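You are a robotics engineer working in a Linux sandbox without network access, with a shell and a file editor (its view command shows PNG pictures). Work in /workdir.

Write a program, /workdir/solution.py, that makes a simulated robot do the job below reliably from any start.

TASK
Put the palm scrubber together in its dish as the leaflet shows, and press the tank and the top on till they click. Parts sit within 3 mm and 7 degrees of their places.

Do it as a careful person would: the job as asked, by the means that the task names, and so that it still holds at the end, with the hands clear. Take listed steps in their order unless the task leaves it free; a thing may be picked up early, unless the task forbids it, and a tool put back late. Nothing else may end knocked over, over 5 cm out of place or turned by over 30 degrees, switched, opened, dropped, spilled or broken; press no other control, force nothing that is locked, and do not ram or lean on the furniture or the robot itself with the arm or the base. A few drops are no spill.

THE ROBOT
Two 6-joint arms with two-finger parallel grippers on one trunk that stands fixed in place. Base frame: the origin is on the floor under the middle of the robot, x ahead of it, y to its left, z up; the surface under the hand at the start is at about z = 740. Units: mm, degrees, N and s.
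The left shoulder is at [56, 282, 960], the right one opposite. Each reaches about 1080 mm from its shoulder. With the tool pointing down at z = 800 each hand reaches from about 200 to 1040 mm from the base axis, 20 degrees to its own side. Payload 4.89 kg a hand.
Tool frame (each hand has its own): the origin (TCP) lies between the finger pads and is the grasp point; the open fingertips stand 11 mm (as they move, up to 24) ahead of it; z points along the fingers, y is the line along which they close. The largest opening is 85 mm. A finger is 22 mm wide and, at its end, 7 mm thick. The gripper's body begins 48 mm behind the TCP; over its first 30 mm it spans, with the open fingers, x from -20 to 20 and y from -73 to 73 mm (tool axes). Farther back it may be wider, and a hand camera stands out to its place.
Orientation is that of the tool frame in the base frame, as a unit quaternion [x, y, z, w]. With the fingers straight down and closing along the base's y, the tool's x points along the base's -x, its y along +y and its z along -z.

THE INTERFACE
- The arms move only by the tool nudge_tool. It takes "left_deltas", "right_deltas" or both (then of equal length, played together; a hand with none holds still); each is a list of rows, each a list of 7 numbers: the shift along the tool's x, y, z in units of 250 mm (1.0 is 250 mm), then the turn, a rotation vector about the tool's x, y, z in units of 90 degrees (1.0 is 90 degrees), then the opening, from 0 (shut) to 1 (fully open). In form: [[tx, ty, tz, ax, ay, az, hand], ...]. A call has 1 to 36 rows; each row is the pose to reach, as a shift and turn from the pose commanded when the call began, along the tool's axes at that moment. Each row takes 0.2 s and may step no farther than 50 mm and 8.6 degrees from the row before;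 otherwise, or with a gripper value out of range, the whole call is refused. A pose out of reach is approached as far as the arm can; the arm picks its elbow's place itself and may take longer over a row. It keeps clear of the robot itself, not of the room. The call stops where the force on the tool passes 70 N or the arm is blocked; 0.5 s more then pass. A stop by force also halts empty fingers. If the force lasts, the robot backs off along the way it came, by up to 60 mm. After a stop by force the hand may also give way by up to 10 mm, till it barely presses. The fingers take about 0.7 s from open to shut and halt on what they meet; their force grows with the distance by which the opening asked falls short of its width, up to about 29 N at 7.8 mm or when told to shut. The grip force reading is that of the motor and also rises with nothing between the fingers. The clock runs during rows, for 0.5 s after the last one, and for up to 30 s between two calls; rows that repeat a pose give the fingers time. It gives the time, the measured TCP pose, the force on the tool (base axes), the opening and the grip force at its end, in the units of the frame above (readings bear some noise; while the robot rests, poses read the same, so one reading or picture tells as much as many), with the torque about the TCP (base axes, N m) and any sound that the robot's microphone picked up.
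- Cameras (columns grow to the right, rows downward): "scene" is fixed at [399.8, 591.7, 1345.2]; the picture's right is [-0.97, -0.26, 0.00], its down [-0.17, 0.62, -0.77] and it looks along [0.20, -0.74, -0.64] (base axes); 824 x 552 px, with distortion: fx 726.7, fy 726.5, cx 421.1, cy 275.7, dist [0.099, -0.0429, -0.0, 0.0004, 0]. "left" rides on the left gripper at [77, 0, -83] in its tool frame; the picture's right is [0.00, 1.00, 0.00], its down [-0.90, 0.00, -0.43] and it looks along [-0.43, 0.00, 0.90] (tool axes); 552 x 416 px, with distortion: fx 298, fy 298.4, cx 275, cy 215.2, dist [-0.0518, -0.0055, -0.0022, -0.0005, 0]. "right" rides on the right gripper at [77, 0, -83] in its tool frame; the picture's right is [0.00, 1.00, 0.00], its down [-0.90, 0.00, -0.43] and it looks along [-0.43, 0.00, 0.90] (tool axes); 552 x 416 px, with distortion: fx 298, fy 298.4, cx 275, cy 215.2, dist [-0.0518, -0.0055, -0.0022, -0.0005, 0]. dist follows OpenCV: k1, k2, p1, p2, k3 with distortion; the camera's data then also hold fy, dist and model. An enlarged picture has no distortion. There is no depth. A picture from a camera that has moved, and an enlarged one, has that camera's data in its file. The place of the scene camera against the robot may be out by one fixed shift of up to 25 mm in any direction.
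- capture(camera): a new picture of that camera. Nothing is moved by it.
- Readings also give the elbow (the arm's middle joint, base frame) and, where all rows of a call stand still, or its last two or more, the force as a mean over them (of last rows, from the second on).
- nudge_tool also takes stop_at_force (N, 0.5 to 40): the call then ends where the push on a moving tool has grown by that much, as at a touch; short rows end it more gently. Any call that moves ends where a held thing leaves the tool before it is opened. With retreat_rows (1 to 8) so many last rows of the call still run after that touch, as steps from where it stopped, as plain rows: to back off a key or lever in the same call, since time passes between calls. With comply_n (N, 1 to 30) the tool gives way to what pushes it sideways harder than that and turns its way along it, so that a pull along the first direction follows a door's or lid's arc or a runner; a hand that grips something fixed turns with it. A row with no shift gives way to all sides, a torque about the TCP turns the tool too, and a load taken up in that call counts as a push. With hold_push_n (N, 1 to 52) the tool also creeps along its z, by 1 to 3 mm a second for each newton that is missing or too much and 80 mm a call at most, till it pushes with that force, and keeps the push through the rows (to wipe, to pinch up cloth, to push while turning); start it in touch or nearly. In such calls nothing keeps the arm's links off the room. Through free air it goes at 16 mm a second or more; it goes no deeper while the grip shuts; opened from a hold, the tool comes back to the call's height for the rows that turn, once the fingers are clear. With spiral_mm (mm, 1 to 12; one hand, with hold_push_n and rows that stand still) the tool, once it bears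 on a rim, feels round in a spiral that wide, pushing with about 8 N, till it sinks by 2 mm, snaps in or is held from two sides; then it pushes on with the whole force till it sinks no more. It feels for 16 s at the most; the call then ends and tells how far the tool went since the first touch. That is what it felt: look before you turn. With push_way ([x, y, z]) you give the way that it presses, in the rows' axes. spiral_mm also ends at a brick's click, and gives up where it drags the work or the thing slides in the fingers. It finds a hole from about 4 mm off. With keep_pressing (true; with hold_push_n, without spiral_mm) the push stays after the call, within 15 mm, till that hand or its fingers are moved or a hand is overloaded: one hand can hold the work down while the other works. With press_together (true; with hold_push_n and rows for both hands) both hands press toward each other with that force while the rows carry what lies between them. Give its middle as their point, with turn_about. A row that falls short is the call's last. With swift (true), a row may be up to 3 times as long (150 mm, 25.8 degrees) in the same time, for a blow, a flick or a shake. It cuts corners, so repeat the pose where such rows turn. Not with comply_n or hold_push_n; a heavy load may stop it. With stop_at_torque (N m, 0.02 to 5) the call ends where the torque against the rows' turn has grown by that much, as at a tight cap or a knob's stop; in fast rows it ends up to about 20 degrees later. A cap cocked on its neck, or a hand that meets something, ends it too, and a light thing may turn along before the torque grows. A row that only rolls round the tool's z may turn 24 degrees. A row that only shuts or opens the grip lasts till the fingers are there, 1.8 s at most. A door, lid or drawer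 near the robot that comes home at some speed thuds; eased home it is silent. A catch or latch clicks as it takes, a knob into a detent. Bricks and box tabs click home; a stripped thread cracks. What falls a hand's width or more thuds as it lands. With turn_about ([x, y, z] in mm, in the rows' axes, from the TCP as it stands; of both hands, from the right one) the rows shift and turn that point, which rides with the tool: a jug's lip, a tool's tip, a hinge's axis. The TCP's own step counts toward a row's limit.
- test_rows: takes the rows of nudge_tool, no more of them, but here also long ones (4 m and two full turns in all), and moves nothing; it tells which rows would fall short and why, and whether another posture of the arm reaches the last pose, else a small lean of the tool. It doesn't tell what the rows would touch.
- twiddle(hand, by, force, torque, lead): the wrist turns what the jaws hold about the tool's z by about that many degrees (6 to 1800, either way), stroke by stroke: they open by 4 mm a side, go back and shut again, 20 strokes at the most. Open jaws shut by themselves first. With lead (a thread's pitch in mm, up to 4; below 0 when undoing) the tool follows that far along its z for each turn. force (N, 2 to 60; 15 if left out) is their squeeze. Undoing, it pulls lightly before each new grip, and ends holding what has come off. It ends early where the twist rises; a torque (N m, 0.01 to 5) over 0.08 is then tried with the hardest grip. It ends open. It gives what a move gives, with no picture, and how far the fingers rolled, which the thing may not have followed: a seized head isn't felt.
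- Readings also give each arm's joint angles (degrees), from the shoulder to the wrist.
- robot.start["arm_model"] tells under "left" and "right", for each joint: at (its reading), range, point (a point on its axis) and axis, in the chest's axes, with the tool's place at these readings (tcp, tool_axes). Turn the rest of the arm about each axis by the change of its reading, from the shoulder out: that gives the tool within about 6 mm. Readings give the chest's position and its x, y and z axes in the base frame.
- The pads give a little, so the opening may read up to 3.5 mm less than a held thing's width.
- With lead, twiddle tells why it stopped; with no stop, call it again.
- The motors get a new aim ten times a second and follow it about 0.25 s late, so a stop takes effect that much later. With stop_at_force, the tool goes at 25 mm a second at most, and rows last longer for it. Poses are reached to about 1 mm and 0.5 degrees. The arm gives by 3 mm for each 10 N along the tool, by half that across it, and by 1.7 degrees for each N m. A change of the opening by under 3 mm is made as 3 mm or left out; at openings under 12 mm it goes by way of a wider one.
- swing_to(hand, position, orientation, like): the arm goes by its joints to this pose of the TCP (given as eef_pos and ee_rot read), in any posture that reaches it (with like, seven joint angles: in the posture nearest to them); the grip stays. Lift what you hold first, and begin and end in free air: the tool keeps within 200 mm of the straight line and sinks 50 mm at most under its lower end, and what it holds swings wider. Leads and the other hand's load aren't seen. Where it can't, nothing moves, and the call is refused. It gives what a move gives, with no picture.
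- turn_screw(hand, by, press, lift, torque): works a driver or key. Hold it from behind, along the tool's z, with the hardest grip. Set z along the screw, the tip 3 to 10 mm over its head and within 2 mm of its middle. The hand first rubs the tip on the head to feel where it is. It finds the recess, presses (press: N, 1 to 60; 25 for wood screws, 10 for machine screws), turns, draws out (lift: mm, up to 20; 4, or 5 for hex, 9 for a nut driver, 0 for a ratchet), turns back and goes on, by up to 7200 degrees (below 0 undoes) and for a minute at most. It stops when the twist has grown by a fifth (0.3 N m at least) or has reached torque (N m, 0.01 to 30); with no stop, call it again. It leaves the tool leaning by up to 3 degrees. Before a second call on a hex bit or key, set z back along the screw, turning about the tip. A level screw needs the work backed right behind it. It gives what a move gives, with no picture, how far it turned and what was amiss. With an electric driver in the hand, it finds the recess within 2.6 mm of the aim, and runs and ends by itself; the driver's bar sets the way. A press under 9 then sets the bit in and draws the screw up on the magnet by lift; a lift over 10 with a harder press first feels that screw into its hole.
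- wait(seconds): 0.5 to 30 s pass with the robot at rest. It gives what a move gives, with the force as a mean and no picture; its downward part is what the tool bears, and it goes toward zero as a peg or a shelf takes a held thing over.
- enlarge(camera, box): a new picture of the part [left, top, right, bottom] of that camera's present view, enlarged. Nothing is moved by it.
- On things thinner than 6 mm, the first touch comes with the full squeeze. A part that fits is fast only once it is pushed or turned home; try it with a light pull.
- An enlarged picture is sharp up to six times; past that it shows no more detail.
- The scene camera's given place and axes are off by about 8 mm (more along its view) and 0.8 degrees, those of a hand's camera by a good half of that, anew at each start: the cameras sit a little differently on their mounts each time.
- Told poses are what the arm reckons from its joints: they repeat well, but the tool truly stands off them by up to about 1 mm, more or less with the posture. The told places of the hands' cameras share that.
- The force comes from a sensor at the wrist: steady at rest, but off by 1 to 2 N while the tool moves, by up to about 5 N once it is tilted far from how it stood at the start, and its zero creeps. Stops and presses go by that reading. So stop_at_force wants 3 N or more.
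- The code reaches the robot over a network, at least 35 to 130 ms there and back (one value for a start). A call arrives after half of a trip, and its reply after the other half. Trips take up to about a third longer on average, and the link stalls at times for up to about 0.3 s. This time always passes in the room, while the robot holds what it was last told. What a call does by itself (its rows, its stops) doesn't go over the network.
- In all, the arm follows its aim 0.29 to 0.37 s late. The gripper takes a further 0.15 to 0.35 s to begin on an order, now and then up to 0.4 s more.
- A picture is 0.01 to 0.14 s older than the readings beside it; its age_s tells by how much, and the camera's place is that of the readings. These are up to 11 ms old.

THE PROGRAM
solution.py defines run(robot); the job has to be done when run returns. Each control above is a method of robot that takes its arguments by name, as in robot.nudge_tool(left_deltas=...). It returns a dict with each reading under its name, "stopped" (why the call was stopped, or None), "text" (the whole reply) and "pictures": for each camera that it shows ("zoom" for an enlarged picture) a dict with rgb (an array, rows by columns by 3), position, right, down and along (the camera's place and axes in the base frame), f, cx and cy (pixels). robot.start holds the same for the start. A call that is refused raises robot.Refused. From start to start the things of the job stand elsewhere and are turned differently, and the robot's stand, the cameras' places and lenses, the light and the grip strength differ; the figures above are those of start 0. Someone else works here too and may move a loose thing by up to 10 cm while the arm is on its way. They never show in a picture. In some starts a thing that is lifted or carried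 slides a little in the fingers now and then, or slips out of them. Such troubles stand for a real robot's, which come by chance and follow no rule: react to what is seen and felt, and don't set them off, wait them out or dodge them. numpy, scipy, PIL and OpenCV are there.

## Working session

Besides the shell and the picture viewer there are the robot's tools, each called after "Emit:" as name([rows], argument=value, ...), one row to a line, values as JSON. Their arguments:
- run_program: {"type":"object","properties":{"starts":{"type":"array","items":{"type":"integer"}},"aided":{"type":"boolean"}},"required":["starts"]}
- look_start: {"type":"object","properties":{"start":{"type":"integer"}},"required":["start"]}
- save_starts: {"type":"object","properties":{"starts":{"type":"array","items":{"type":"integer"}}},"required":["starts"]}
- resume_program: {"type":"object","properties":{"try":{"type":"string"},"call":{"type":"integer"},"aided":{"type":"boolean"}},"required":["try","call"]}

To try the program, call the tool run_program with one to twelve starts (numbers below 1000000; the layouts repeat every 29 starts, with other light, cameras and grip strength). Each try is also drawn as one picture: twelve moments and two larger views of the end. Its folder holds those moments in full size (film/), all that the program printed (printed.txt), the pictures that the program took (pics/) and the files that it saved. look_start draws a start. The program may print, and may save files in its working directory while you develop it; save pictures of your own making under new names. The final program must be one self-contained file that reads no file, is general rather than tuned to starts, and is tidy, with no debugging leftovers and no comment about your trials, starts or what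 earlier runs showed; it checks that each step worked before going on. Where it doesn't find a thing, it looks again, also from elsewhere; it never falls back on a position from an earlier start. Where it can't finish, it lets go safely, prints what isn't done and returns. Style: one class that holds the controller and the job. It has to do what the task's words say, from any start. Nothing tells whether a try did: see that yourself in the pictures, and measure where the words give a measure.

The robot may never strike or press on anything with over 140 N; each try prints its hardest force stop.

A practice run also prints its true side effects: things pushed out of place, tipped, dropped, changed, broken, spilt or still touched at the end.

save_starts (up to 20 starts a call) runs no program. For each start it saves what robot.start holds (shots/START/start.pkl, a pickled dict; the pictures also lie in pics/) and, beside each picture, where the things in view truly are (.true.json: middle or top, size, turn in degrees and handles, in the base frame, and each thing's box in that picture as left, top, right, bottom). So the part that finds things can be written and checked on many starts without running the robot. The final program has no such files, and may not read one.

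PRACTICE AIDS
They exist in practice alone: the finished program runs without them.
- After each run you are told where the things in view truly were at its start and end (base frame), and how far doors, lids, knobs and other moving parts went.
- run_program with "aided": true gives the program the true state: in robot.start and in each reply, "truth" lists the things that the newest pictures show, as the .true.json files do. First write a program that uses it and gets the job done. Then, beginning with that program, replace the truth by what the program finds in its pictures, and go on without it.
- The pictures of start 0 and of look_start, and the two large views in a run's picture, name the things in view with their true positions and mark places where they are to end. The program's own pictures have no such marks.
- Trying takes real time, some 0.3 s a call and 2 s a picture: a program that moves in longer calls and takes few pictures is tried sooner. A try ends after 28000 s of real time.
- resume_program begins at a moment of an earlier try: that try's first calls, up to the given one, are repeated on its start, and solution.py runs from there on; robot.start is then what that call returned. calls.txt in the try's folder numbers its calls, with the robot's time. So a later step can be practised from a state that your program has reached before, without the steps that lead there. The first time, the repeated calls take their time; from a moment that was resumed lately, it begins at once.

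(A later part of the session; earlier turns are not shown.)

View /workdir/pics/leaf.png

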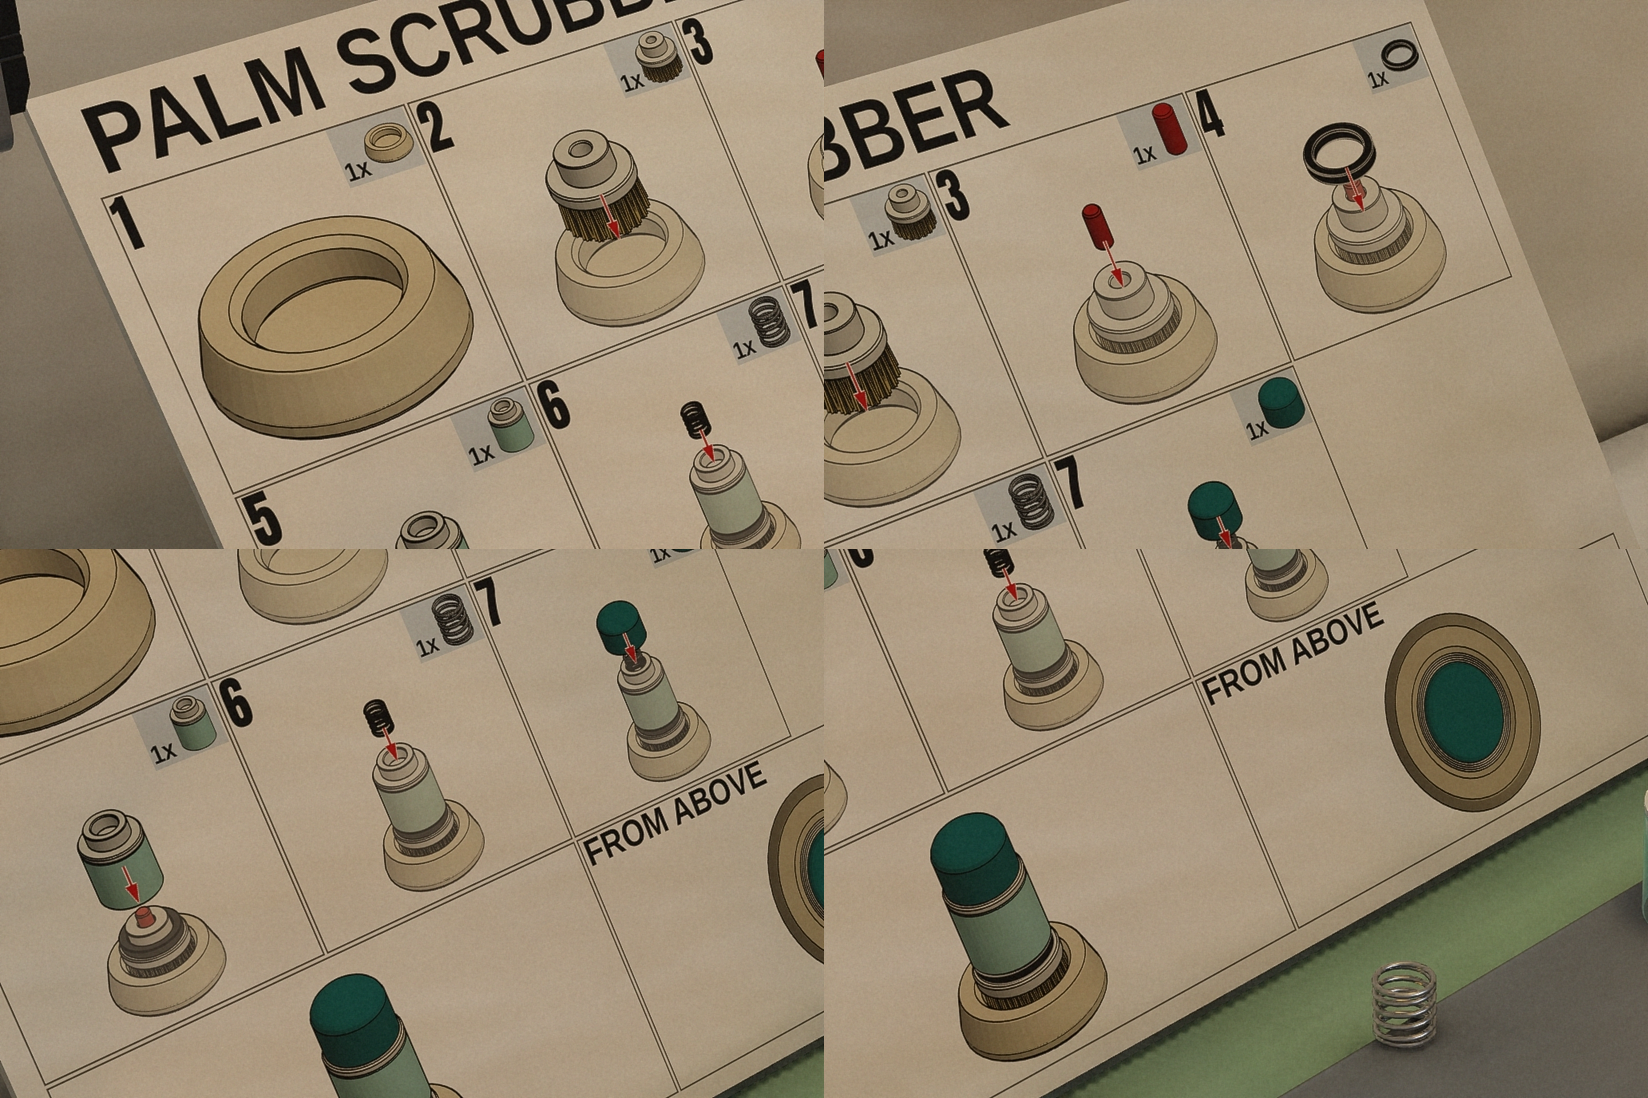

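```bash
cd /workdir; cat > solution.py <<'E'
import numpy as np, cv2, pickle
def run(robot):
    c=robot.start['pictures']['scene']
    out={}
    for t in robot.start['truth']:
        if t['name'] in('scrubber dish','bristle head','tank seal','soap valve','soap tank','pump spring','pump top'):
            d=np.array(t['centre'])-c['position']
            x,y=d@c['right']/(d@c['along']),d@c['down']/(d@c['along'])
            u,v=c['cx']+c['f']*x,c['cy']+c['f']*y
            r=robot.enlarge(camera='scene',box=[u-68,v-46,u+68,v+46])
            out[t['name']]=(t,r['pictures']['zoom'])
    pickle.dump(out,open('z.pkl','wb'))
E
```

```text
(no output)
```

Emit:
run_program(starts=[25,16], aided=true)

```text
start 25: the program ran to its end; ended at 1 s after 7 calls; force stops 0; side effects: none; picture: runs/005_start25/film.png
truly, at the start (base frame, mm): scrubber dish middle [595.0, -94.0, 764.0], turned -89.0 degrees; bristle head middle [707.0, 60.0, 768.0], turned 88.0 degrees; soap valve middle [697.0, -52.0, 752.0], turned 57.0 degrees; tank seal middle [592.0, 62.0, 756.0], turned 46.0 degrees; pump spring middle [498.0, 74.0, 763.0], turned -6.0 degrees; soap tank middle [591.0, -191.0, 779.0], turned 29.0 degrees; pump top middle [484.0, -129.0, 763.0], turned 102.0 degrees; checked tea towel middle [707.0, 252.0, 754.0], its own corners [[754.0, 288.0, 748.0], [651.0, 364.0, 726.0], [604.0, 135.0, 748.0], [817.0, 158.0, 741.0]], 37% lying open; striped glass cloth middle [497.0, 255.0, 750.0], its own corners [[601.0, 356.0, 745.0], [440.0, 382.0, 741.0], [404.0, 141.0, 741.0], [592.0, 142.0, 743.0]], 55% lying open; tray divider middle [575.0, -317.0, 766.0], turned 0.0 degrees; cloth tray middle [605.0, -480.0, 760.0], turned -90.0 degrees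; scrubber leaflet middle [841.0, -121.0, 874.0], turned -90.0 degrees; small grey board middle [595.0, -94.0, 747.0], turned -89.0 degrees
truly, at the end (base frame, mm): scrubber dish middle [595.0, -94.0, 764.0], turned -89.0 degrees; bristle head middle [707.0, 60.0, 768.0], turned 88.0 degrees; soap valve middle [697.0, -52.0, 752.0], turned 57.0 degrees; tank seal middle [592.0, 62.0, 756.0], turned 46.0 degrees; pump spring middle [498.0, 74.0, 763.0], turned -6.0 degrees; soap tank middle [591.0, -191.0, 779.0], turned 29.0 degrees; pump top middle [484.0, -129.0, 763.0], turned 102.0 degrees; checked tea towel middle [707.0, 252.0, 754.0], its own corners [[754.0, 288.0, 748.0], [651.0, 364.0, 726.0], [604.0, 135.0, 748.0], [817.0, 158.0, 741.0]], 37% lying open; striped glass cloth middle [497.0, 255.0, 750.0], its own corners [[601.0, 356.0, 745.0], [440.0, 382.0, 741.0], [404.0, 141.0, 741.0], [592.0, 142.0, 743.0]], 55% lying open; tray divider middle [575.0, -317.0, 766.0], turned 0.0 degrees; cloth tray middle [605.0, -480.0, 760.0], turned -90.0 degrees; scrubber leaflet middle [841.0, -121.0, 874.0], turned -90.0 degrees; small grey board middle [595.0, -94.0, 747.0], turned -89.0 degrees

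start 16: the program ran to its end; ended at 1 s after 7 calls; force stops 0; side effects: none; picture: runs/005_start16/film.png
truly, at the start (base frame, mm): scrubber dish middle [570.0, 51.0, 764.0], turned 70.0 degrees; bristle head middle [726.0, 65.0, 773.0], turned 127.0 degrees; soap valve middle [560.0, 180.0, 764.0], turned -148.0 degrees; tank seal middle [657.0, 177.0, 756.0], turned 70.0 degrees; pump spring middle [554.0, -128.0, 763.0], turned -170.0 degrees; soap tank middle [783.0, -21.0, 766.0], turned 86.0 degrees; pump top middle [613.0, -168.0, 768.0], turned 88.0 degrees; tray divider middle [625.0, -217.0, 766.0], turned 0.0 degrees; cloth tray middle [655.0, -380.0, 760.0], turned -90.0 degrees; striped glass cloth middle [548.0, 355.0, 750.0], its own corners [[651.0, 456.0, 745.0], [490.0, 482.0, 741.0], [454.0, 241.0, 741.0], [642.0, 241.0, 743.0]], 55% lying open; small grey board middle [645.0, 20.0, 747.0], turned -90.0 degrees; checked tea towel middle [757.0, 351.0, 754.0], its own corners [[804.0, 387.0, 748.0], [701.0, 464.0, 726.0], [655.0, 235.0, 748.0], [867.0, 257.0, 741.0]], 37% lying open
truly, at the end (base frame, mm): scrubber dish middle [570.0, 51.0, 764.0], turned 70.0 degrees; bristle head middle [726.0, 65.0, 773.0], turned 127.0 degrees; soap valve middle [560.0, 180.0, 764.0], turned -148.0 degrees; tank seal middle [657.0, 177.0, 756.0], turned 70.0 degrees; pump spring middle [554.0, -128.0, 763.0], turned -170.0 degrees; soap tank middle [783.0, -21.0, 766.0], turned 86.0 degrees; pump top middle [613.0, -168.0, 768.0], turned 88.0 degrees; tray divider middle [625.0, -217.0, 766.0], turned 0.0 degrees; cloth tray middle [655.0, -380.0, 760.0], turned -90.0 degrees; striped glass cloth middle [548.0, 355.0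, 750.0], its own corners [[651.0, 456.0, 745.0], [490.0, 482.0, 741.0], [454.0, 241.0, 741.0], [642.0, 241.0, 743.0]], 55% lying open; small grey board middle [645.0, 20.0, 747.0], turned -90.0 degrees; checked tea towel middle [757.0, 351.0, 754.0], its own corners [[804.0, 387.0, 748.0], [701.0, 464.0, 726.0], [655.0, 235.0, 748.0], [867.0, 257.0, 741.0]], 37% lying open
```

```bash
cd /workdir; python3 -c "
import cv2,numpy as np,pickle
for s in (25,16):
    d=pickle.load(open(f'runs/005_start{s}/z.pkl','rb'))
    a=[]
    for n,(t,p) in d.items():
        print(n,p['f'],p['rgb'].shape)
        a.append(p['rgb'][40:520,172:652,::-1])
    a.append(a[0]*0)
    cv2.imwrite(f'pics/z{s}.png',np.vstack([np.hstack(a[:4]),np.hstack(a[4:])]))"
```

```text
scrubber dish 4360.0 (549, 824, 3)
bristle head 4341.1 (549, 824, 3)
soap valve 4344.8 (549, 824, 3)
tank seal 4344.8 (549, 824, 3)
pump spring 4348.7 (549, 824, 3)
soap tank 4363.8 (549, 824, 3)
pump top 4394.6 (549, 824, 3)
scrubber dish 4363.8 (549, 824, 3)
bristle head 4348.7 (549, 824, 3)
soap valve 4414.0 (549, 824, 3)
tank seal 4379.2 (549, 824, 3)
pump spring 4341.1 (549, 824, 3)
soap tank 4344.8 (549, 824, 3)
pump top 4341.1 (549, 824, 3)
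```

View /workdir/pics/z25.png

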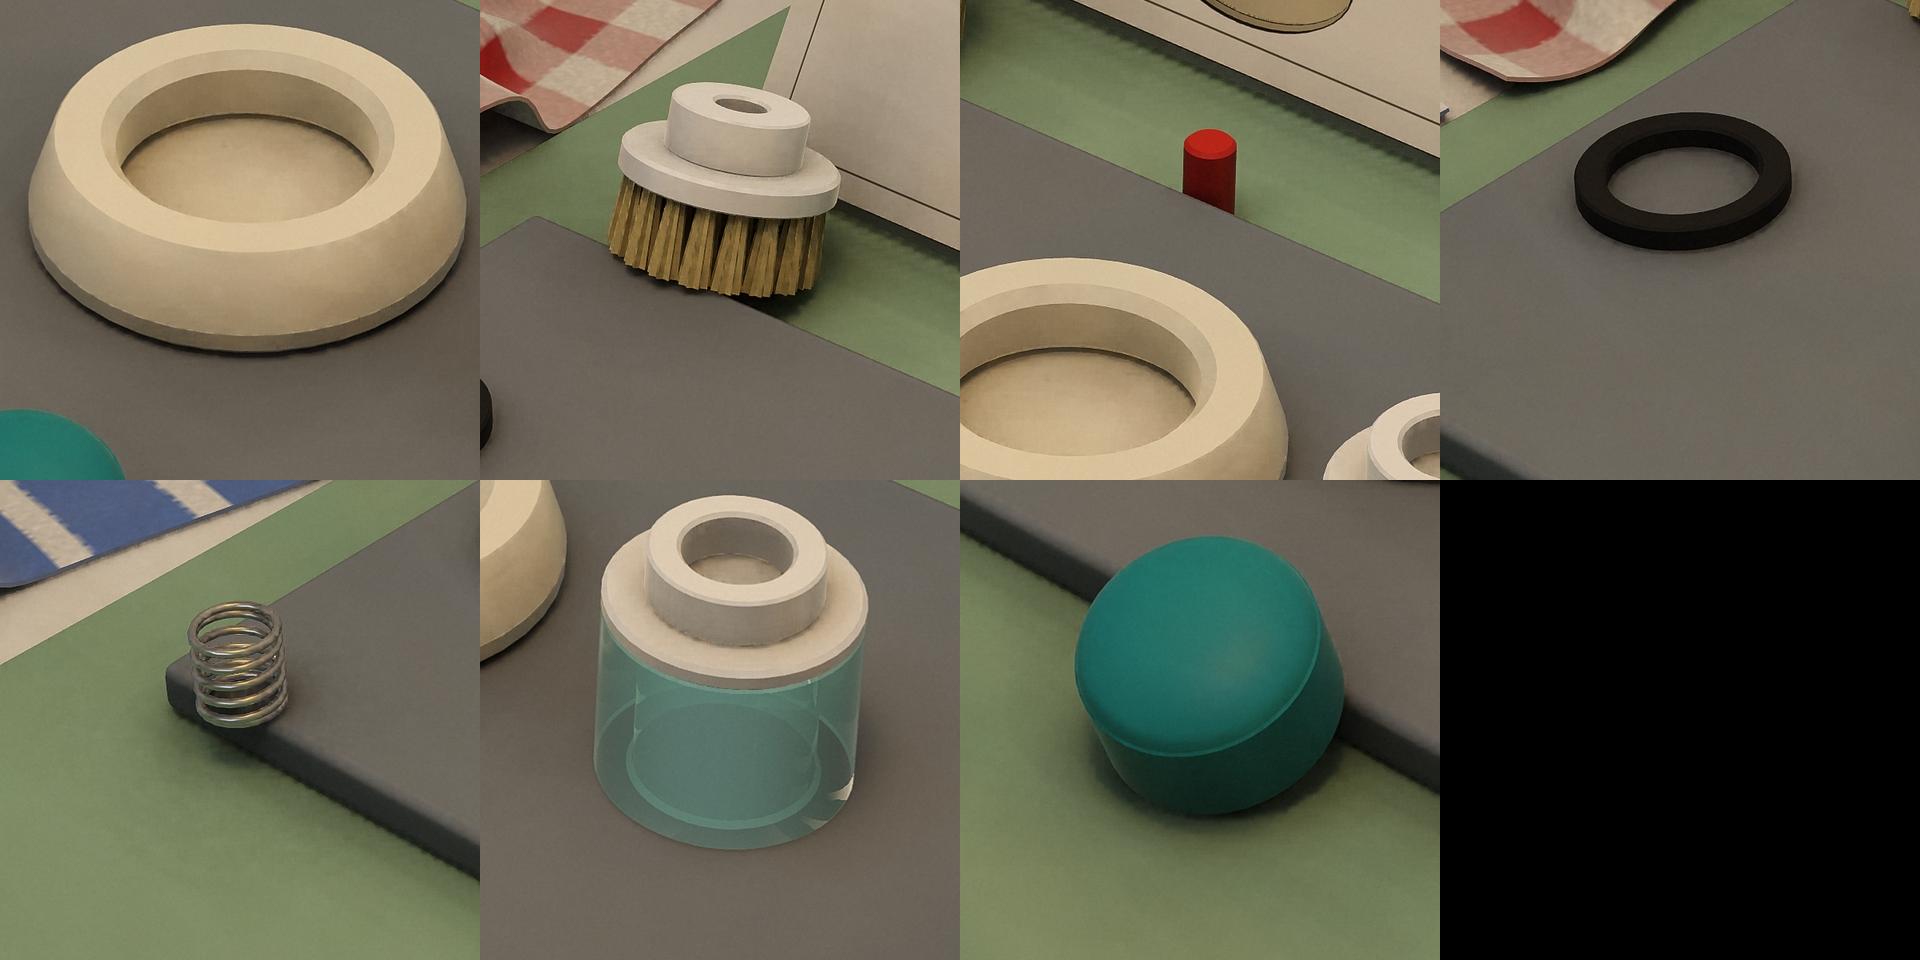

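View /workdir/pics/z16.png

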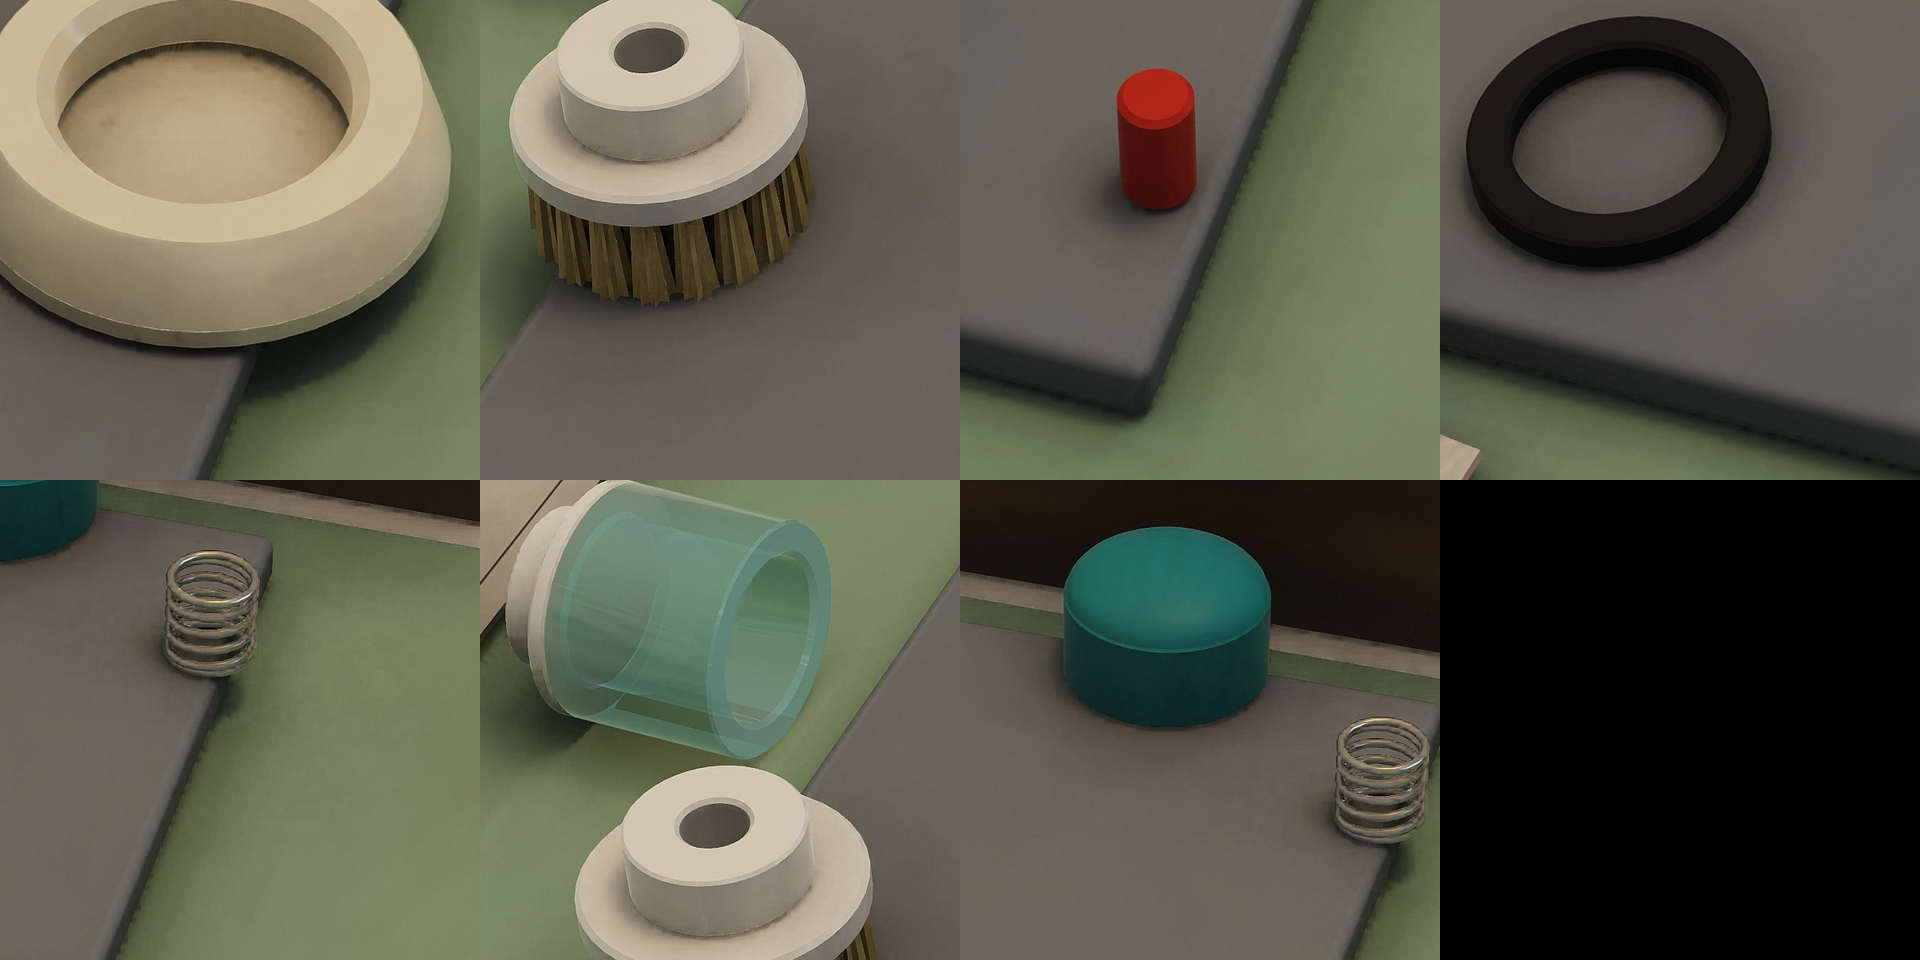

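```bash
mkdir -p /workdir/dev; cd /workdir; cat > dev/exp_base.py <<'E'
import numpy as np, cv2, pickle
from scipy.spatial.transform import Rotation as Rot
DOWN=np.diag([-1.,1,-1])
def down(yaw=0,pitch=0,roll=0):
    return Rot.from_euler('z',yaw,degrees=True).as_matrix()@DOWN@Rot.from_euler('yx',[pitch,roll],degrees=True).as_matrix()
def tip(w):
    s=w/114-0.094
    return 11+57*(np.sqrt(1-s*s)-0.759)
class X:
    def __init__(s,robot):
        s.r=robot; s.last=robot.start; s.open={'left':85,'right':85}; s.log=[]
        s.T={t['name']:t for t in robot.start.get('truth',[])}
    def upd(s,r):
        s.last={**s.last,**r}
        for t in r.get('truth',[]): s.T[t['name']]=t
        return r
    def pose(s,h):
        return np.array(s.last[h+'_eef_pos']),Rot.from_quat(s.last[h+'_ee_rot']).as_matrix()
    def move(s,h,p=None,R=None,w=None,step=30,hold=0,v=True,**kw):
        p0,R0=s.pose(h)
        if w is not None: s.open[h]=w
        d=np.zeros(3) if p is None else R0.T@(np.array(p,float)-p0)
        a=np.zeros(3) if R is None else np.degrees(Rot.from_matrix(R0.T@R).as_rotvec())
        n=min(36-hold,max(1,int(np.ceil(max(np.linalg.norm(d)/step,np.linalg.norm(a)/8)))))
        rows=[[*(d*k/n/250),*(a*k/n/90),s.open[h]/85] for k in range(1,n+1)]
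        rows+=[rows[-1]]*hold
        r=s.upd(s.r.nudge_tool(**{h+'_deltas':rows},**kw))
        if v: print('t',r['t'],'to',None if p is None else np.round(p,1),'w',w,kw or '','->',r[h+'_eef_pos'],r[h+'_ee_rot'],'F',r[h+'_force'],'w',r[h+'_grip_width'],r[h+'_grip_force'],r['stopped'],[l for l in r['text'].split('\n') if not l.startswith(('left_','right_','chest','t:'))])
        return r
    def snap(s,cam,box=None,tag=''):
        r=s.upd(s.r.capture(camera=cam) if box is None else s.r.enlarge(camera=cam,box=[float(b) for b in box]))
        p=r['pictures'][cam if box is None else 'zoom']
        s.log.append(dict(cam=cam,tag=tag,pic=p,read={k:v for k,v in s.last.items() if k not in('pictures','text','truth')},T=dict(s.T)))
        return r
    def zoom(s,cam,P,half,tag=''):
        if cam=='scene': c=s.r.start['pictures']['scene']; pos,ax=c['position'],np.array([c['right'],c['down'],c['along']])
        else:
            c=s.r.start['pictures'][cam]; p,R=s.pose(cam); pos=p+R@[77,0,-83]; ax=np.array([[0,1,0],[-.9,0,-.43],[-.43,0,.9]])@R.T
        d=ax@(np.array(P)-pos); u=c['cx']+c['f']*d[0]/d[2]; v=c['cy']+c['f']*d[1]/d[2]; k=c['f']*half/d[2]
        return s.snap(cam,[u-k*1.33,v-k,u+k*1.33,v+k],tag)
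    def c(s,n): return np.array([t for k,t in s.T.items() if k.endswith(n)][0]['centre'])
    def save(s): pickle.dump(s.log,open('log.pkl','wb'))
E
cat dev/exp_base.py - > solution.py <<'E'
def run(robot):
    x=X(robot); h='left'
    D=x.c('dish')
    r=x.move(h,D+[0,0,110],down())
    print(r.keys(), r['text'], r.get('pictures',{}).keys(), [t['name'] for t in r.get('truth',[])])
    r=x.snap(h); print(r.keys(), r['text'],{k:v for k,v in r['pictures'][h].items() if k!='rgb'})
    r=x.zoom(h,D,55); print(r.keys(), r['text'],{k:v for k,v in r['pictures']['zoom'].items() if k!='rgb'},r['pictures']['zoom']['rgb'].shape)
    for i in range(3): x.move(h,D+[0,0,110],down())
    for i in range(4): x.move(h,D+[0.3*i,0,110],down())
    H=x.c('head')
    x.move(h,H+[0,0,90],down(),w=70); x.snap(h,tag='over head')
    g=H+[0,0,1+tip(54)]
    x.move(h,g,down(),step=15); x.move(h,g,down())
    x.move(h,w=0); x.snap(h,tag='grip head')
    x.move(h,g+[0,0,45],down()); x.snap(h,tag='held head')
    t=np.array([D[0],D[1],g[2]+30])
    x.move(h,t+[0,0,15],down());x.move(h,t,down());x.snap(h,tag='head over dish'); x.zoom('scene',D+[0,0,50],110)
    x.move(h,t-[0,0,35],down(),step=4,stop_at_force=5); x.snap(h)
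    print(x.T['bristle head'],x.T['scrubber dish'])
    x.move(h,hold=3,hold_push_n=8,spiral_mm=3); x.snap(h)
    print(x.T['bristle head'],x.T['scrubber dish'])
    x.move(h,w=70); x.move(h,t+[0,0,50],down()); x.snap(h)
    print(x.T['bristle head'],x.T['scrubber dish'])
    x.save()
E
```

```text
(no output)
```

Emit:
run_program(starts=[10], aided=true)

```text
start 10: the program ran to its end; ended at 32 s after 29 calls; force stops 0; side effects: none; picture: runs/006_start10/film.png
truly, at the start (base frame, mm): scrubber dish middle [647.0, 7.0, 764.0], turned -90.0 degrees; bristle head middle [693.0, 120.0, 773.0], turned 75.0 degrees; soap valve middle [724.0, 186.0, 764.0], turned 97.0 degrees; tank seal middle [557.0, 155.0, 756.0], turned 78.0 degrees; pump spring middle [521.0, 65.0, 751.0], turned 86.0 degrees; soap tank middle [704.0, -120.0, 779.0], turned 85.0 degrees; pump top middle [598.0, -115.0, 768.0], turned -25.0 degrees; checked tea towel middle [757.0, 351.0, 754.0], its own corners [[804.0, 387.0, 748.0], [701.0, 464.0, 726.0], [655.0, 235.0, 748.0], [867.0, 257.0, 741.0]], 37% lying open; tray divider middle [625.0, -217.0, 766.0], turned 0.0 degrees; striped glass cloth middle [548.0, 355.0, 750.0], its own corners [[651.0, 456.0, 745.0], [490.0, 482.0, 741.0], [454.0, 241.0, 741.0], [642.0, 241.0, 743.0]], 55% lying open; cloth tray middle [655.0, -380.0, 760.0], turned -90.0 degrees; small grey board middle [647.0, 7.0, 747.0], turned -90.0 degrees; lemon curd jar middle [535.0, -610.0, 766.0], turned -90.0 degrees; shortbread box middle [655.0, -610.0, 756.0], turned 3.0 degrees; scrubber leaflet middle [881.0, 14.0, 874.0], turned -95.0 degrees
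truly, at the end (base frame, mm): scrubber dish middle [645.0, 6.0, 764.0], turned -90.0 degrees; bristle head middle [646.0, 7.0, 779.0], turned 77.0 degrees; soap valve middle [724.0, 186.0, 764.0], turned 97.0 degrees; tank seal middle [557.0, 155.0, 756.0], turned 78.0 degrees; pump spring middle [521.0, 65.0, 751.0], turned 86.0 degrees; soap tank middle [704.0, -120.0, 779.0], turned 85.0 degrees; pump top middle [598.0, -115.0, 768.0], turned -25.0 degrees; small grey board middle [647.0, 7.0, 747.0], turned -90.0 degrees; scrubber leaflet middle [881.0, 14.0, 874.0], turned -95.0 degrees; tray divider middle [625.0, -217.0, 766.0], turned 0.0 degrees; cloth tray middle [655.0, -380.0, 760.0], turned -90.0 degrees; checked tea towel middle [757.0, 351.0, 754.0], its own corners [[804.0, 387.0, 748.0], [701.0, 464.0, 726.0], [655.0, 235.0, 748.0], [867.0, 257.0, 741.0]], 37% lying open; striped glass cloth middle [548.0, 355.0, 750.0], its own corners [[651.0, 456.0, 745.0], [490.0, 482.0, 741.0], [454.0, 241.0, 741.0], [642.0, 241.0, 743.0]], 55% lying open; lemon curd jar middle [535.0, -610.0, 766.0], turned -90.0 degrees; shortbread box middle [655.0, -610.0, 756.0], turned 3.0 degrees
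low a turn about the tool's z of: [200.0, -150.0]"]
t 19.9 to [647.    7.  824.5] w None  -> [647.4, 6.8, 825.0] [0.0, 1.0, 0.001, 0.001] F [0.0, -0.6, -0.3] w 53.6 37.7 None ["left joints allow a turn about the tool's z of: [200.0, -150.0]"]
t 22.2 to [647.    7.  789.5] w None {'stop_at_force': 5} -> [647.1, 7.6, 800.3] [0.0, 1.0, 0.001, 0.001] F [-0.3, -0.4, 1.6] w 53.6 37.7 stopped in row 9 (left hand): the force on the tool changed by as much as was asked; the commanded pose now lies on the row's line, as far along as the tool got ["left joints allow a turn about the tool's z of: [200.0, -150.0]", "stopped in row 9 (left hand): the force on the tool changed by as much as was asked; the commanded pose now lies on the row's line, as far along as the tool got"]
{'name': 'bristle head', 'centre': [647.0, 7.0, 779.0], 'size': [54.0, 54.0, 40.0], 'yaw': 75.0, 'tilt': 0, 'foot_top_z': [759.0, 800.0]} {'name': 'scrubber dish', 'centre': [647.0, 7.0, 764.0], 'size': [90.0, 90.0, 22.0], 'yaw': -90.0, 'tilt': 0, 'foot_top_z': [753.0, 775.0]}
t 29.0 to None w None {'hold_push_n': 8, 'spiral_mm': 3} -> [645.8, 6.5, 800.7] [-0.015, 1.0, 0.004, 0.004] F [-0.9, -1.0, 0.6] w 53.6 37.9 stopped in row 4 (left hand): it sank and bears again, or is held from two sides; the commanded pose is now the measured one ["left joints allow a turn about the tool's z of: [200.0, -140.0]", 'the left tool went since the first touch: [-1.2, -1.0, 0.3]', 'stopped in row 4 (left hand): it sank and bears again, or is held from two sides; the commanded pose is now the measured one']
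{'name': 'bristle head', 'centre': [646.0, 7.0, 780.0], 'size': [54.0, 54.0, 40.0], 'yaw': 76.0, 'tilt': 0, 'foot_top_z': [759.0, 800.0]} {'name': 'scrubber dish', 'centre': [645.0, 6.0, 764.0], 'size': [90.0, 90.0, 22.0], 'yaw': -90.0, 'tilt': 0, 'foot_top_z': [753.0, 775.0]}
t 30.6 to None w 70  -> [645.8, 6.5, 800.7] [-0.015, 1.0, 0.005, 0.004] F [-0.2, -0.4, 0.0] w 70.4 0.0 None ["left joints allow a turn about the tool's z of: [200.0, -140.0]"]
t 31.9 to [647.    7.  874.5] w None  -> [646.9, 6.6, 873.9] [-0.001, 1.0, 0.001, 0.002] F [0.2, 0.1, -0.3] w 70.4 0.1 None ["left joints allow a turn about the tool's z of: [200.0, -150.0]"]
{'name': 'bristle head', 'centre': [646.0, 7.0, 779.0], 'size': [54.0, 54.0, 40.0], 'yaw': 77.0, 'tilt': 0, 'foot_top_z': [759.0, 799.0]} {'name': 'scrubber dish', 'centre': [645.0, 6.0, 764.0], 'size': [90.0, 90.0, 22.0], 'yaw': -90.0, 'tilt': 0, 'foot_top_z': [753.0, 775.0]}
```

```bash
cd /workdir; head -c 6500 runs/006_start10/printed.txt | sed 's/\["left joints allow[^"]*"\]//'; ls runs/006_start10/pics | grep png
```

```text
t 3.5 to [647.   7. 874.] w None  -> [646.7, 7.0, 873.9] [0.0, 1.0, 0.001, 0.0] F [-0.2, -0.1, 0.3] w 85.1 0.1 None 
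dict_keys(['stopped', 'text', 't', 'left_eef_pos', 'left_ee_rot', 'left_force', 'left_torque', 'left_grip_width', 'left_grip_force', 'left_joint angles', 'left_elbow', 'right_eef_pos', 'right_ee_rot', 'right_force', 'right_torque', 'right_grip_width', 'right_grip_force', 'right_joint angles', 'right_elbow', "left joints allow a turn about the tool's z of", 'chest position', 'chest axes', 'truth', 'pictures']) t: 3.5
left_eef_pos: [646.7, 7.0, 873.9]
left_ee_rot: [0.0, 1.0, 0.001, 0.0]
left_force: [-0.2, -0.1, 0.3]
left_torque: [0.01, -0.01, -0.01]
left_grip_width: 85.1
left_grip_force: 0.1
left_joint angles: [24.4, 37.3, 0.0, 80.3, 117.7, 90.1, 24.4]
left_elbow: [291.8, 307.0, 1298.1]
right_eef_pos: [600.1, -286.4, 1041.0]
right_ee_rot: [0.0, 1.0, 0.0, -0.001]
right_force: [0.1, 0.0, -0.1]
right_torque: [-0.01, 0.02, 0.0]
right_grip_width: 85.1
right_grip_force: 0.1
right_joint angles: [0.0, 8.2, 0.0, 96.2, 104.3, 90.0, 0.0]
right_elbow: [121.0, -413.0, 1381.2]
left joints allow a turn about the tool's z of: [200.0, -150.0]
chest position: [0.0, -0.1, 960.1]
chest axes: [[1.0, -0.0001, 0.0], [0.0001, 1.0, 0.0], [0.0, 0.0, 1.0]] dict_keys([]) ['scrubber dish', 'bristle head', 'soap valve', 'tank seal', 'pump spring', 'soap tank', 'pump top', 'small grey board', 'scrubber leaflet', 'tray divider', 'cloth tray', 'checked tea towel', 'striped glass cloth', 'lemon curd jar', 'shortbread box']
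dict_keys(['stopped', 'text', 'taken', 'truth', 'pictures']) taken {'position': array([568.8,   7.3, 957.2]), 'right': array([3.0e-04, 1.0e+00, 1.8e-03]), 'down': array([ 0.9021, -0.0011,  0.4316]), 'along': array([ 0.4316,  0.0015, -0.9021]), 'f': 298.0, 'cx': 275.0, 'cy': 215.2, 'fy': 298.4, 'dist': array([-0.0518, -0.0055, -0.0022, -0.0005,  0.    ]), 'model': 'radial', 'age_s': 0.049}
dict_keys(['stopped', 'text', '2.59 times; it has an f, cx and cy of its own', 'truth', 'pictures']) 2.59 times; it has an f, cx and cy of its own {'position': array([568.8,   7.3, 957.2]), 'right': array([4.0e-04, 1.0e+00, 1.4e-03]), 'down': array([ 0.902 , -0.001 ,  0.4317]), 'along': array([ 0.4317,  0.0011, -0.902 ]), 'f': 771.7, 'cx': 276.5, 'cy': 258.7, 'age_s': 0.032} (417, 552, 3)
t 4.5 to [647.   7. 874.] w None  -> [647.3, 6.5, 874.2] [0.0, 1.0, 0.0, 0.001] F [-0.2, 0.2, -0.1] w 85.1 0.0 None 
t 5.4 to [647.   7. 874.] w None  -> [646.7, 7.5, 874.4] [0.0, 1.0, 0.0, 0.001] F [0.0, -0.2, 0.2] w 85.1 0.1 None 
t 6.2 to [647.   7. 874.] w None  -> [647.1, 6.6, 873.1] [0.0, 1.0, 0.0, 0.001] F [0.0, -0.3, -0.3] w 85.1 0.0 None 
t 7.1 to [647.   7. 874.] w None  -> [647.2, 6.7, 874.3] [0.0, 1.0, -0.003, -0.003] F [-0.4, -0.7, 0.4] w 85.1 0.0 None 
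t 8.0 to [647.3   7.  874. ] w None  -> [647.5, 8.1, 874.2] [0.0, 1.0, 0.003, -0.002] F [-0.6, -0.7, 0.3] w 85.1 0.0 None 
t 8.9 to [647.6   7.  874. ] w None  -> [647.5, 6.5, 874.3] [0.0, 1.0, 0.0, 0.001] F [-0.4, -0.3, -0.1] w 85.1 0.1 None 
t 9.8 to [647.9   7.  874. ] w None  -> [648.2, 7.1, 873.5] [0.0, 1.0, 0.0, 0.001] F [-0.4, -0.3, 0.2] w 85.1 0.2 None 
t 11.5 to [693. 120. 863.] w 70  -> [692.4, 120.4, 863.1] [0.0, 1.0, -0.001, 0.0] F [-0.4, 0.0, 0.1] w 70.4 0.1 None 
t 13.2 to [693.  120.  794.5] w None  -> [693.3, 118.8, 794.4] [0.0, 1.0, 0.0, 0.0] F [-0.3, 0.3, 0.0] w 70.4 0.1 None 
t 14.1 to [693.  120.  794.5] w None  -> [693.5, 120.5, 794.2] [0.0, 1.0, 0.0, 0.001] F [-0.2, 0.2, -0.1] w 70.4 0.1 None 
t 16.1 to None w 0  -> [693.2, 120.8, 794.4] [0.0, 1.0, 0.0, 0.001] F [-0.3, -0.3, 0.2] w 53.6 37.6 None 
t 17.2 to [693.  120.  839.5] w None  -> [692.4, 120.2, 839.4] [0.0, 1.0, 0.0, 0.001] F [-0.3, -0.5, -0.8] w 53.6 38.1 None 
t 19.0 to [647.    7.  839.5] w None  -> [647.3, 6.7, 839.4] [0.0, 1.0, -0.002, -0.003] F [-0.4, 0.2, -0.2] w 53.6 37.5 None 
t 19.9 to [647.    7.  824.5] w None  -> [647.4, 6.8, 825.0] [0.0, 1.0, 0.001, 0.001] F [0.0, -0.6, -0.3] w 53.6 37.7 None 
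t 22.2 to [647.    7.  789.5] w None {'stop_at_force': 5} -> [647.1, 7.6, 800.3] [0.0, 1.0, 0.001, 0.001] F [-0.3, -0.4, 1.6] w 53.6 37.7 stopped in row 9 (left hand): the force on the tool changed by as much as was asked; the commanded pose now lies on the row's line, as far along as the tool got ["left joints allow a turn about the tool's z of: [200.0, -150.0]", "stopped in row 9 (left hand): the force on the tool changed by as much as was asked; the commanded pose now lies on the row's line, as far along as the tool got"]
{'name': 'bristle head', 'centre': [647.0, 7.0, 779.0], 'size': [54.0, 54.0, 40.0], 'yaw': 75.0, 'tilt': 0, 'foot_top_z': [759.0, 800.0]} {'name': 'scrubber dish', 'centre': [647.0, 7.0, 764.0], 'size': [90.0, 90.0, 22.0], 'yaw': -90.0, 'tilt': 0, 'foot_top_z': [753.0, 775.0]}
t 29.0 to None w None {'hold_push_n': 8, 'spiral_mm': 3} -> [645.8, 6.5, 800.7] [-0.015, 1.0, 0.004, 0.004] F [-0.9, -1.0, 0.6] w 53.6 37.9 stopped in row 4 (left hand): it sank and bears again, or is held from two sides; the commanded pose is now the measured one ["left joints allow a turn about the tool's z of: [200.0, -140.0]", 'the left tool went since the first touch: [-1.2, -1.0, 0.3]', 'stopped in row 4 (left hand): it sank and bears again, or is held from two sides; the commanded pose is now the measured one']
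{'name': 'bristle head', 'centre': [646.0, 7.0, 780.0], 'size': [54.0, 54.0, 40.0], 'yaw': 76.0, 'tilt': 0, 'foot_top_z': [759.0, 800.0]} {'name': 'scrubber dish', 'centre':000_left.png
000_right.png
000_scene.png
002_left.png
003_zoom.png
014_left.png
018_left.png
021_left.png
024_left.png
025_zoom.png
028_left.png
031_left.png
034_left.png
```

```bash
cd /workdir; cat > dev/mont.py <<'E'
import sys,pickle,cv2,numpy as np
def mont(ims,out,cols=3,size=(552,416),tags=None):
    a=[]
    for i,im in enumerate(ims):
        im=cv2.resize(np.ascontiguousarray(im[:,:,::-1]),size,interpolation=cv2.INTER_AREA)
        if tags: cv2.putText(im,str(tags[i]),(4,16),0,0.5,(0,255,255),1)
        a.append(im)
    while len(a)%cols: a.append(a[0]*0)
    cv2.imwrite(out,np.vstack([np.hstack(a[i:i+cols]) for i in range(0,len(a),cols)]))
if __name__=='__main__':
    L=pickle.load(open(sys.argv[1]+'/log.pkl','rb'))
    idx=eval(sys.argv[2]) if len(sys.argv)>2 else range(len(L))
    mont([L[i]['pic']['rgb'] for i in idx],'pics/m.png',tags=[f"{i} {L[i]['tag']}" for i in idx],cols=int(sys.argv[3]) if len(sys.argv)>3 else 3,size=(441,332))
E
python3 dev/mont.py runs/006_start10
```

```text
(no output)
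```

View /workdir/pics/m.png

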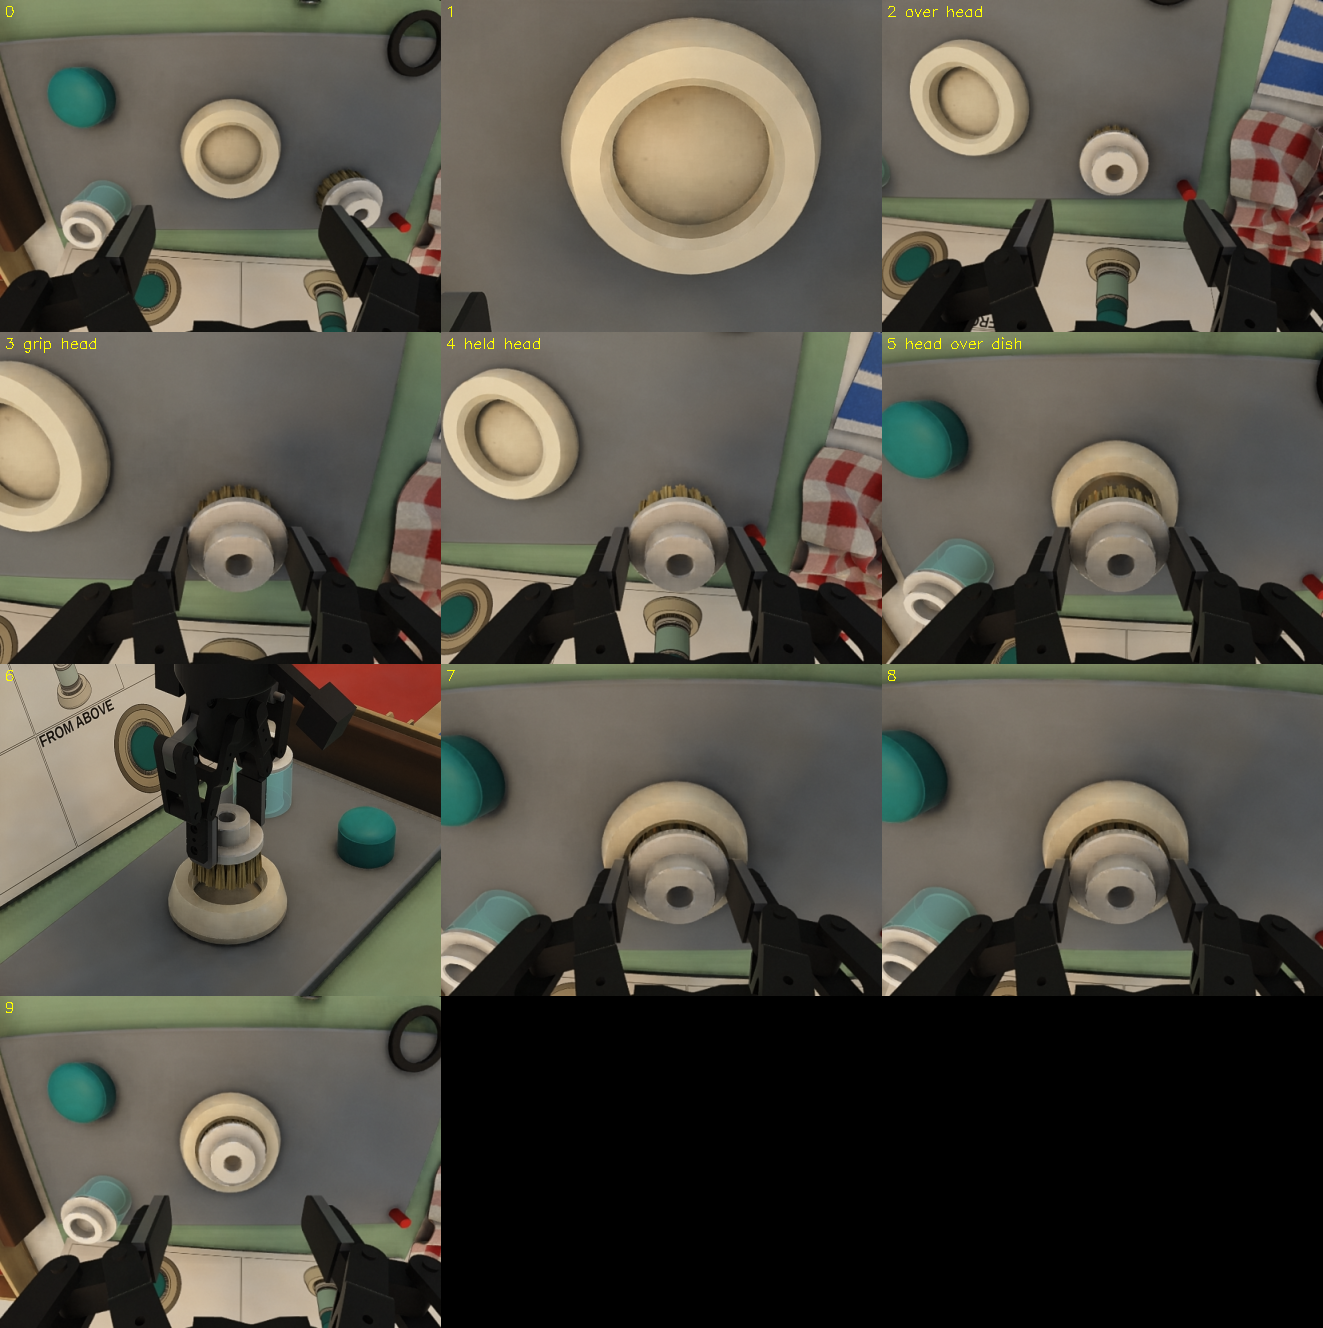

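```bash
cd /workdir; python3 - <<'E'
s=open('dev/exp_base.py').read()
s=s.replace("class X:","""_f=open('out.txt','w')
def print(*a):
    _f.write(' '.join(str(x) for x in a)+'\\n'); _f.flush()
class X:""")
s=s.replace("s.log=[]\n","s.log=[]; s.cmd={h:s.pose(h) for h in ('left','right')}\n")
s=s.replace("p0,R0=s.pose(h)\n","p0,R0=s.cmd[h]\n")
s=s.replace("        if v: print","        s.cmd[h]=s.pose(h) if r['stopped'] or 'hold_push_n' in kw else (p0 if p is None else np.array(p,float),R0 if R is None else R)\n        if v: print")
s=s.replace("r['stopped'],[l","[l[:110]").replace("('left_','right_','chest','t:')","('left_','right_','chest','t:','left joints','right joints')")
s+='''    def show(s,*ns):
        for n in ns:
            t=[t for k,t in s.T.items() if k.endswith(n)][0]; print('   TRUE',n,t['centre'],t['size'],t['tilt'],t['foot_top_z'])
'''
open('dev/exp_base.py','w').write(s)
E
cat dev/exp_base.py - > solution.py <<'E'
def run(robot):
    x=X(robot); h='right'
    D=x.c('dish'); D[2]=753
    P=D+[0,0,130]
    x.move(h,P,down())
    for dz,step,hold in [(0,30,0),(0.2,30,0),(1,30,0),(3,30,0),(10,30,0),(10,1,0),(10,30,3)]:
        E=[]
        for i in range(8):
            q=P+[0,0,dz*((i+1)%2)]
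            r=x.move(h,q,v=False,step=step,hold=hold); E.append(np.array(r[h+'_eef_pos'])-q)
        print(dz,step,hold,np.round(np.mean(E,0),2),np.round(np.std(E,0),2),np.round(np.array(E)[:,1],1))
    def put(n,w,gz,seat,clear,shut=0,press=0):
        C=x.c(n); C[2]=753
        g=C+[0,0,gz+tip(w)]
        x.move(h,[*x.cmd[h][0][:2],910],v=False)
        x.move(h,[*C[:2],910],down(),w=w+16,v=False)
        x.move(h,g+[0,0,50],v=False); x.zoom(h,C+[0,0,10],45,'over '+n)
        x.move(h,g,step=15,v=False)
        x.move(h,w=shut); x.zoom(h,C+[0,0,gz],45,'grip '+n); x.show(n)
        t=D+[0,0,seat+gz+tip(w)]
        x.move(h,[*C[:2],t[2]+clear+15],v=False)
        x.move(h,t+[0,0,clear+15],v=False);x.move(h,t+[0,0,clear+3]);x.zoom(h,D+[0,0,seat+clear+gz],45,'hover '+n); x.show(n)
        x.move(h,t-[0,0,4],step=3,stop_at_force=4); x.zoom('scene',D+[0,0,60],70,'down '+n); x.show(n,'dish')
        if press:
            x.move(h,hold=8,hold_push_n=press); x.zoom('scene',D+[0,0,60],70,'pressed '+n); x.show(n,'dish')
        x.move(h,w=w+14); x.move(h,t+[0,0,50],down(),v=False); x.zoom(h,D+[0,0,seat+10],55,'after '+n);x.show(n,'dish')
    put('head',54,21,6,16)
    put('valve',12,13,34,12)
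    put('seal',49,1,32,25,shut=46)
    put('tank',50,25,38,20,press=30)
    put('spring',20,12,78,12,shut=16)
    put('top',46,6,76,25,press=30)
    x.show('head','valve','seal','tank','spring','top')
    x.save()
E
```

```text
(no output)
```

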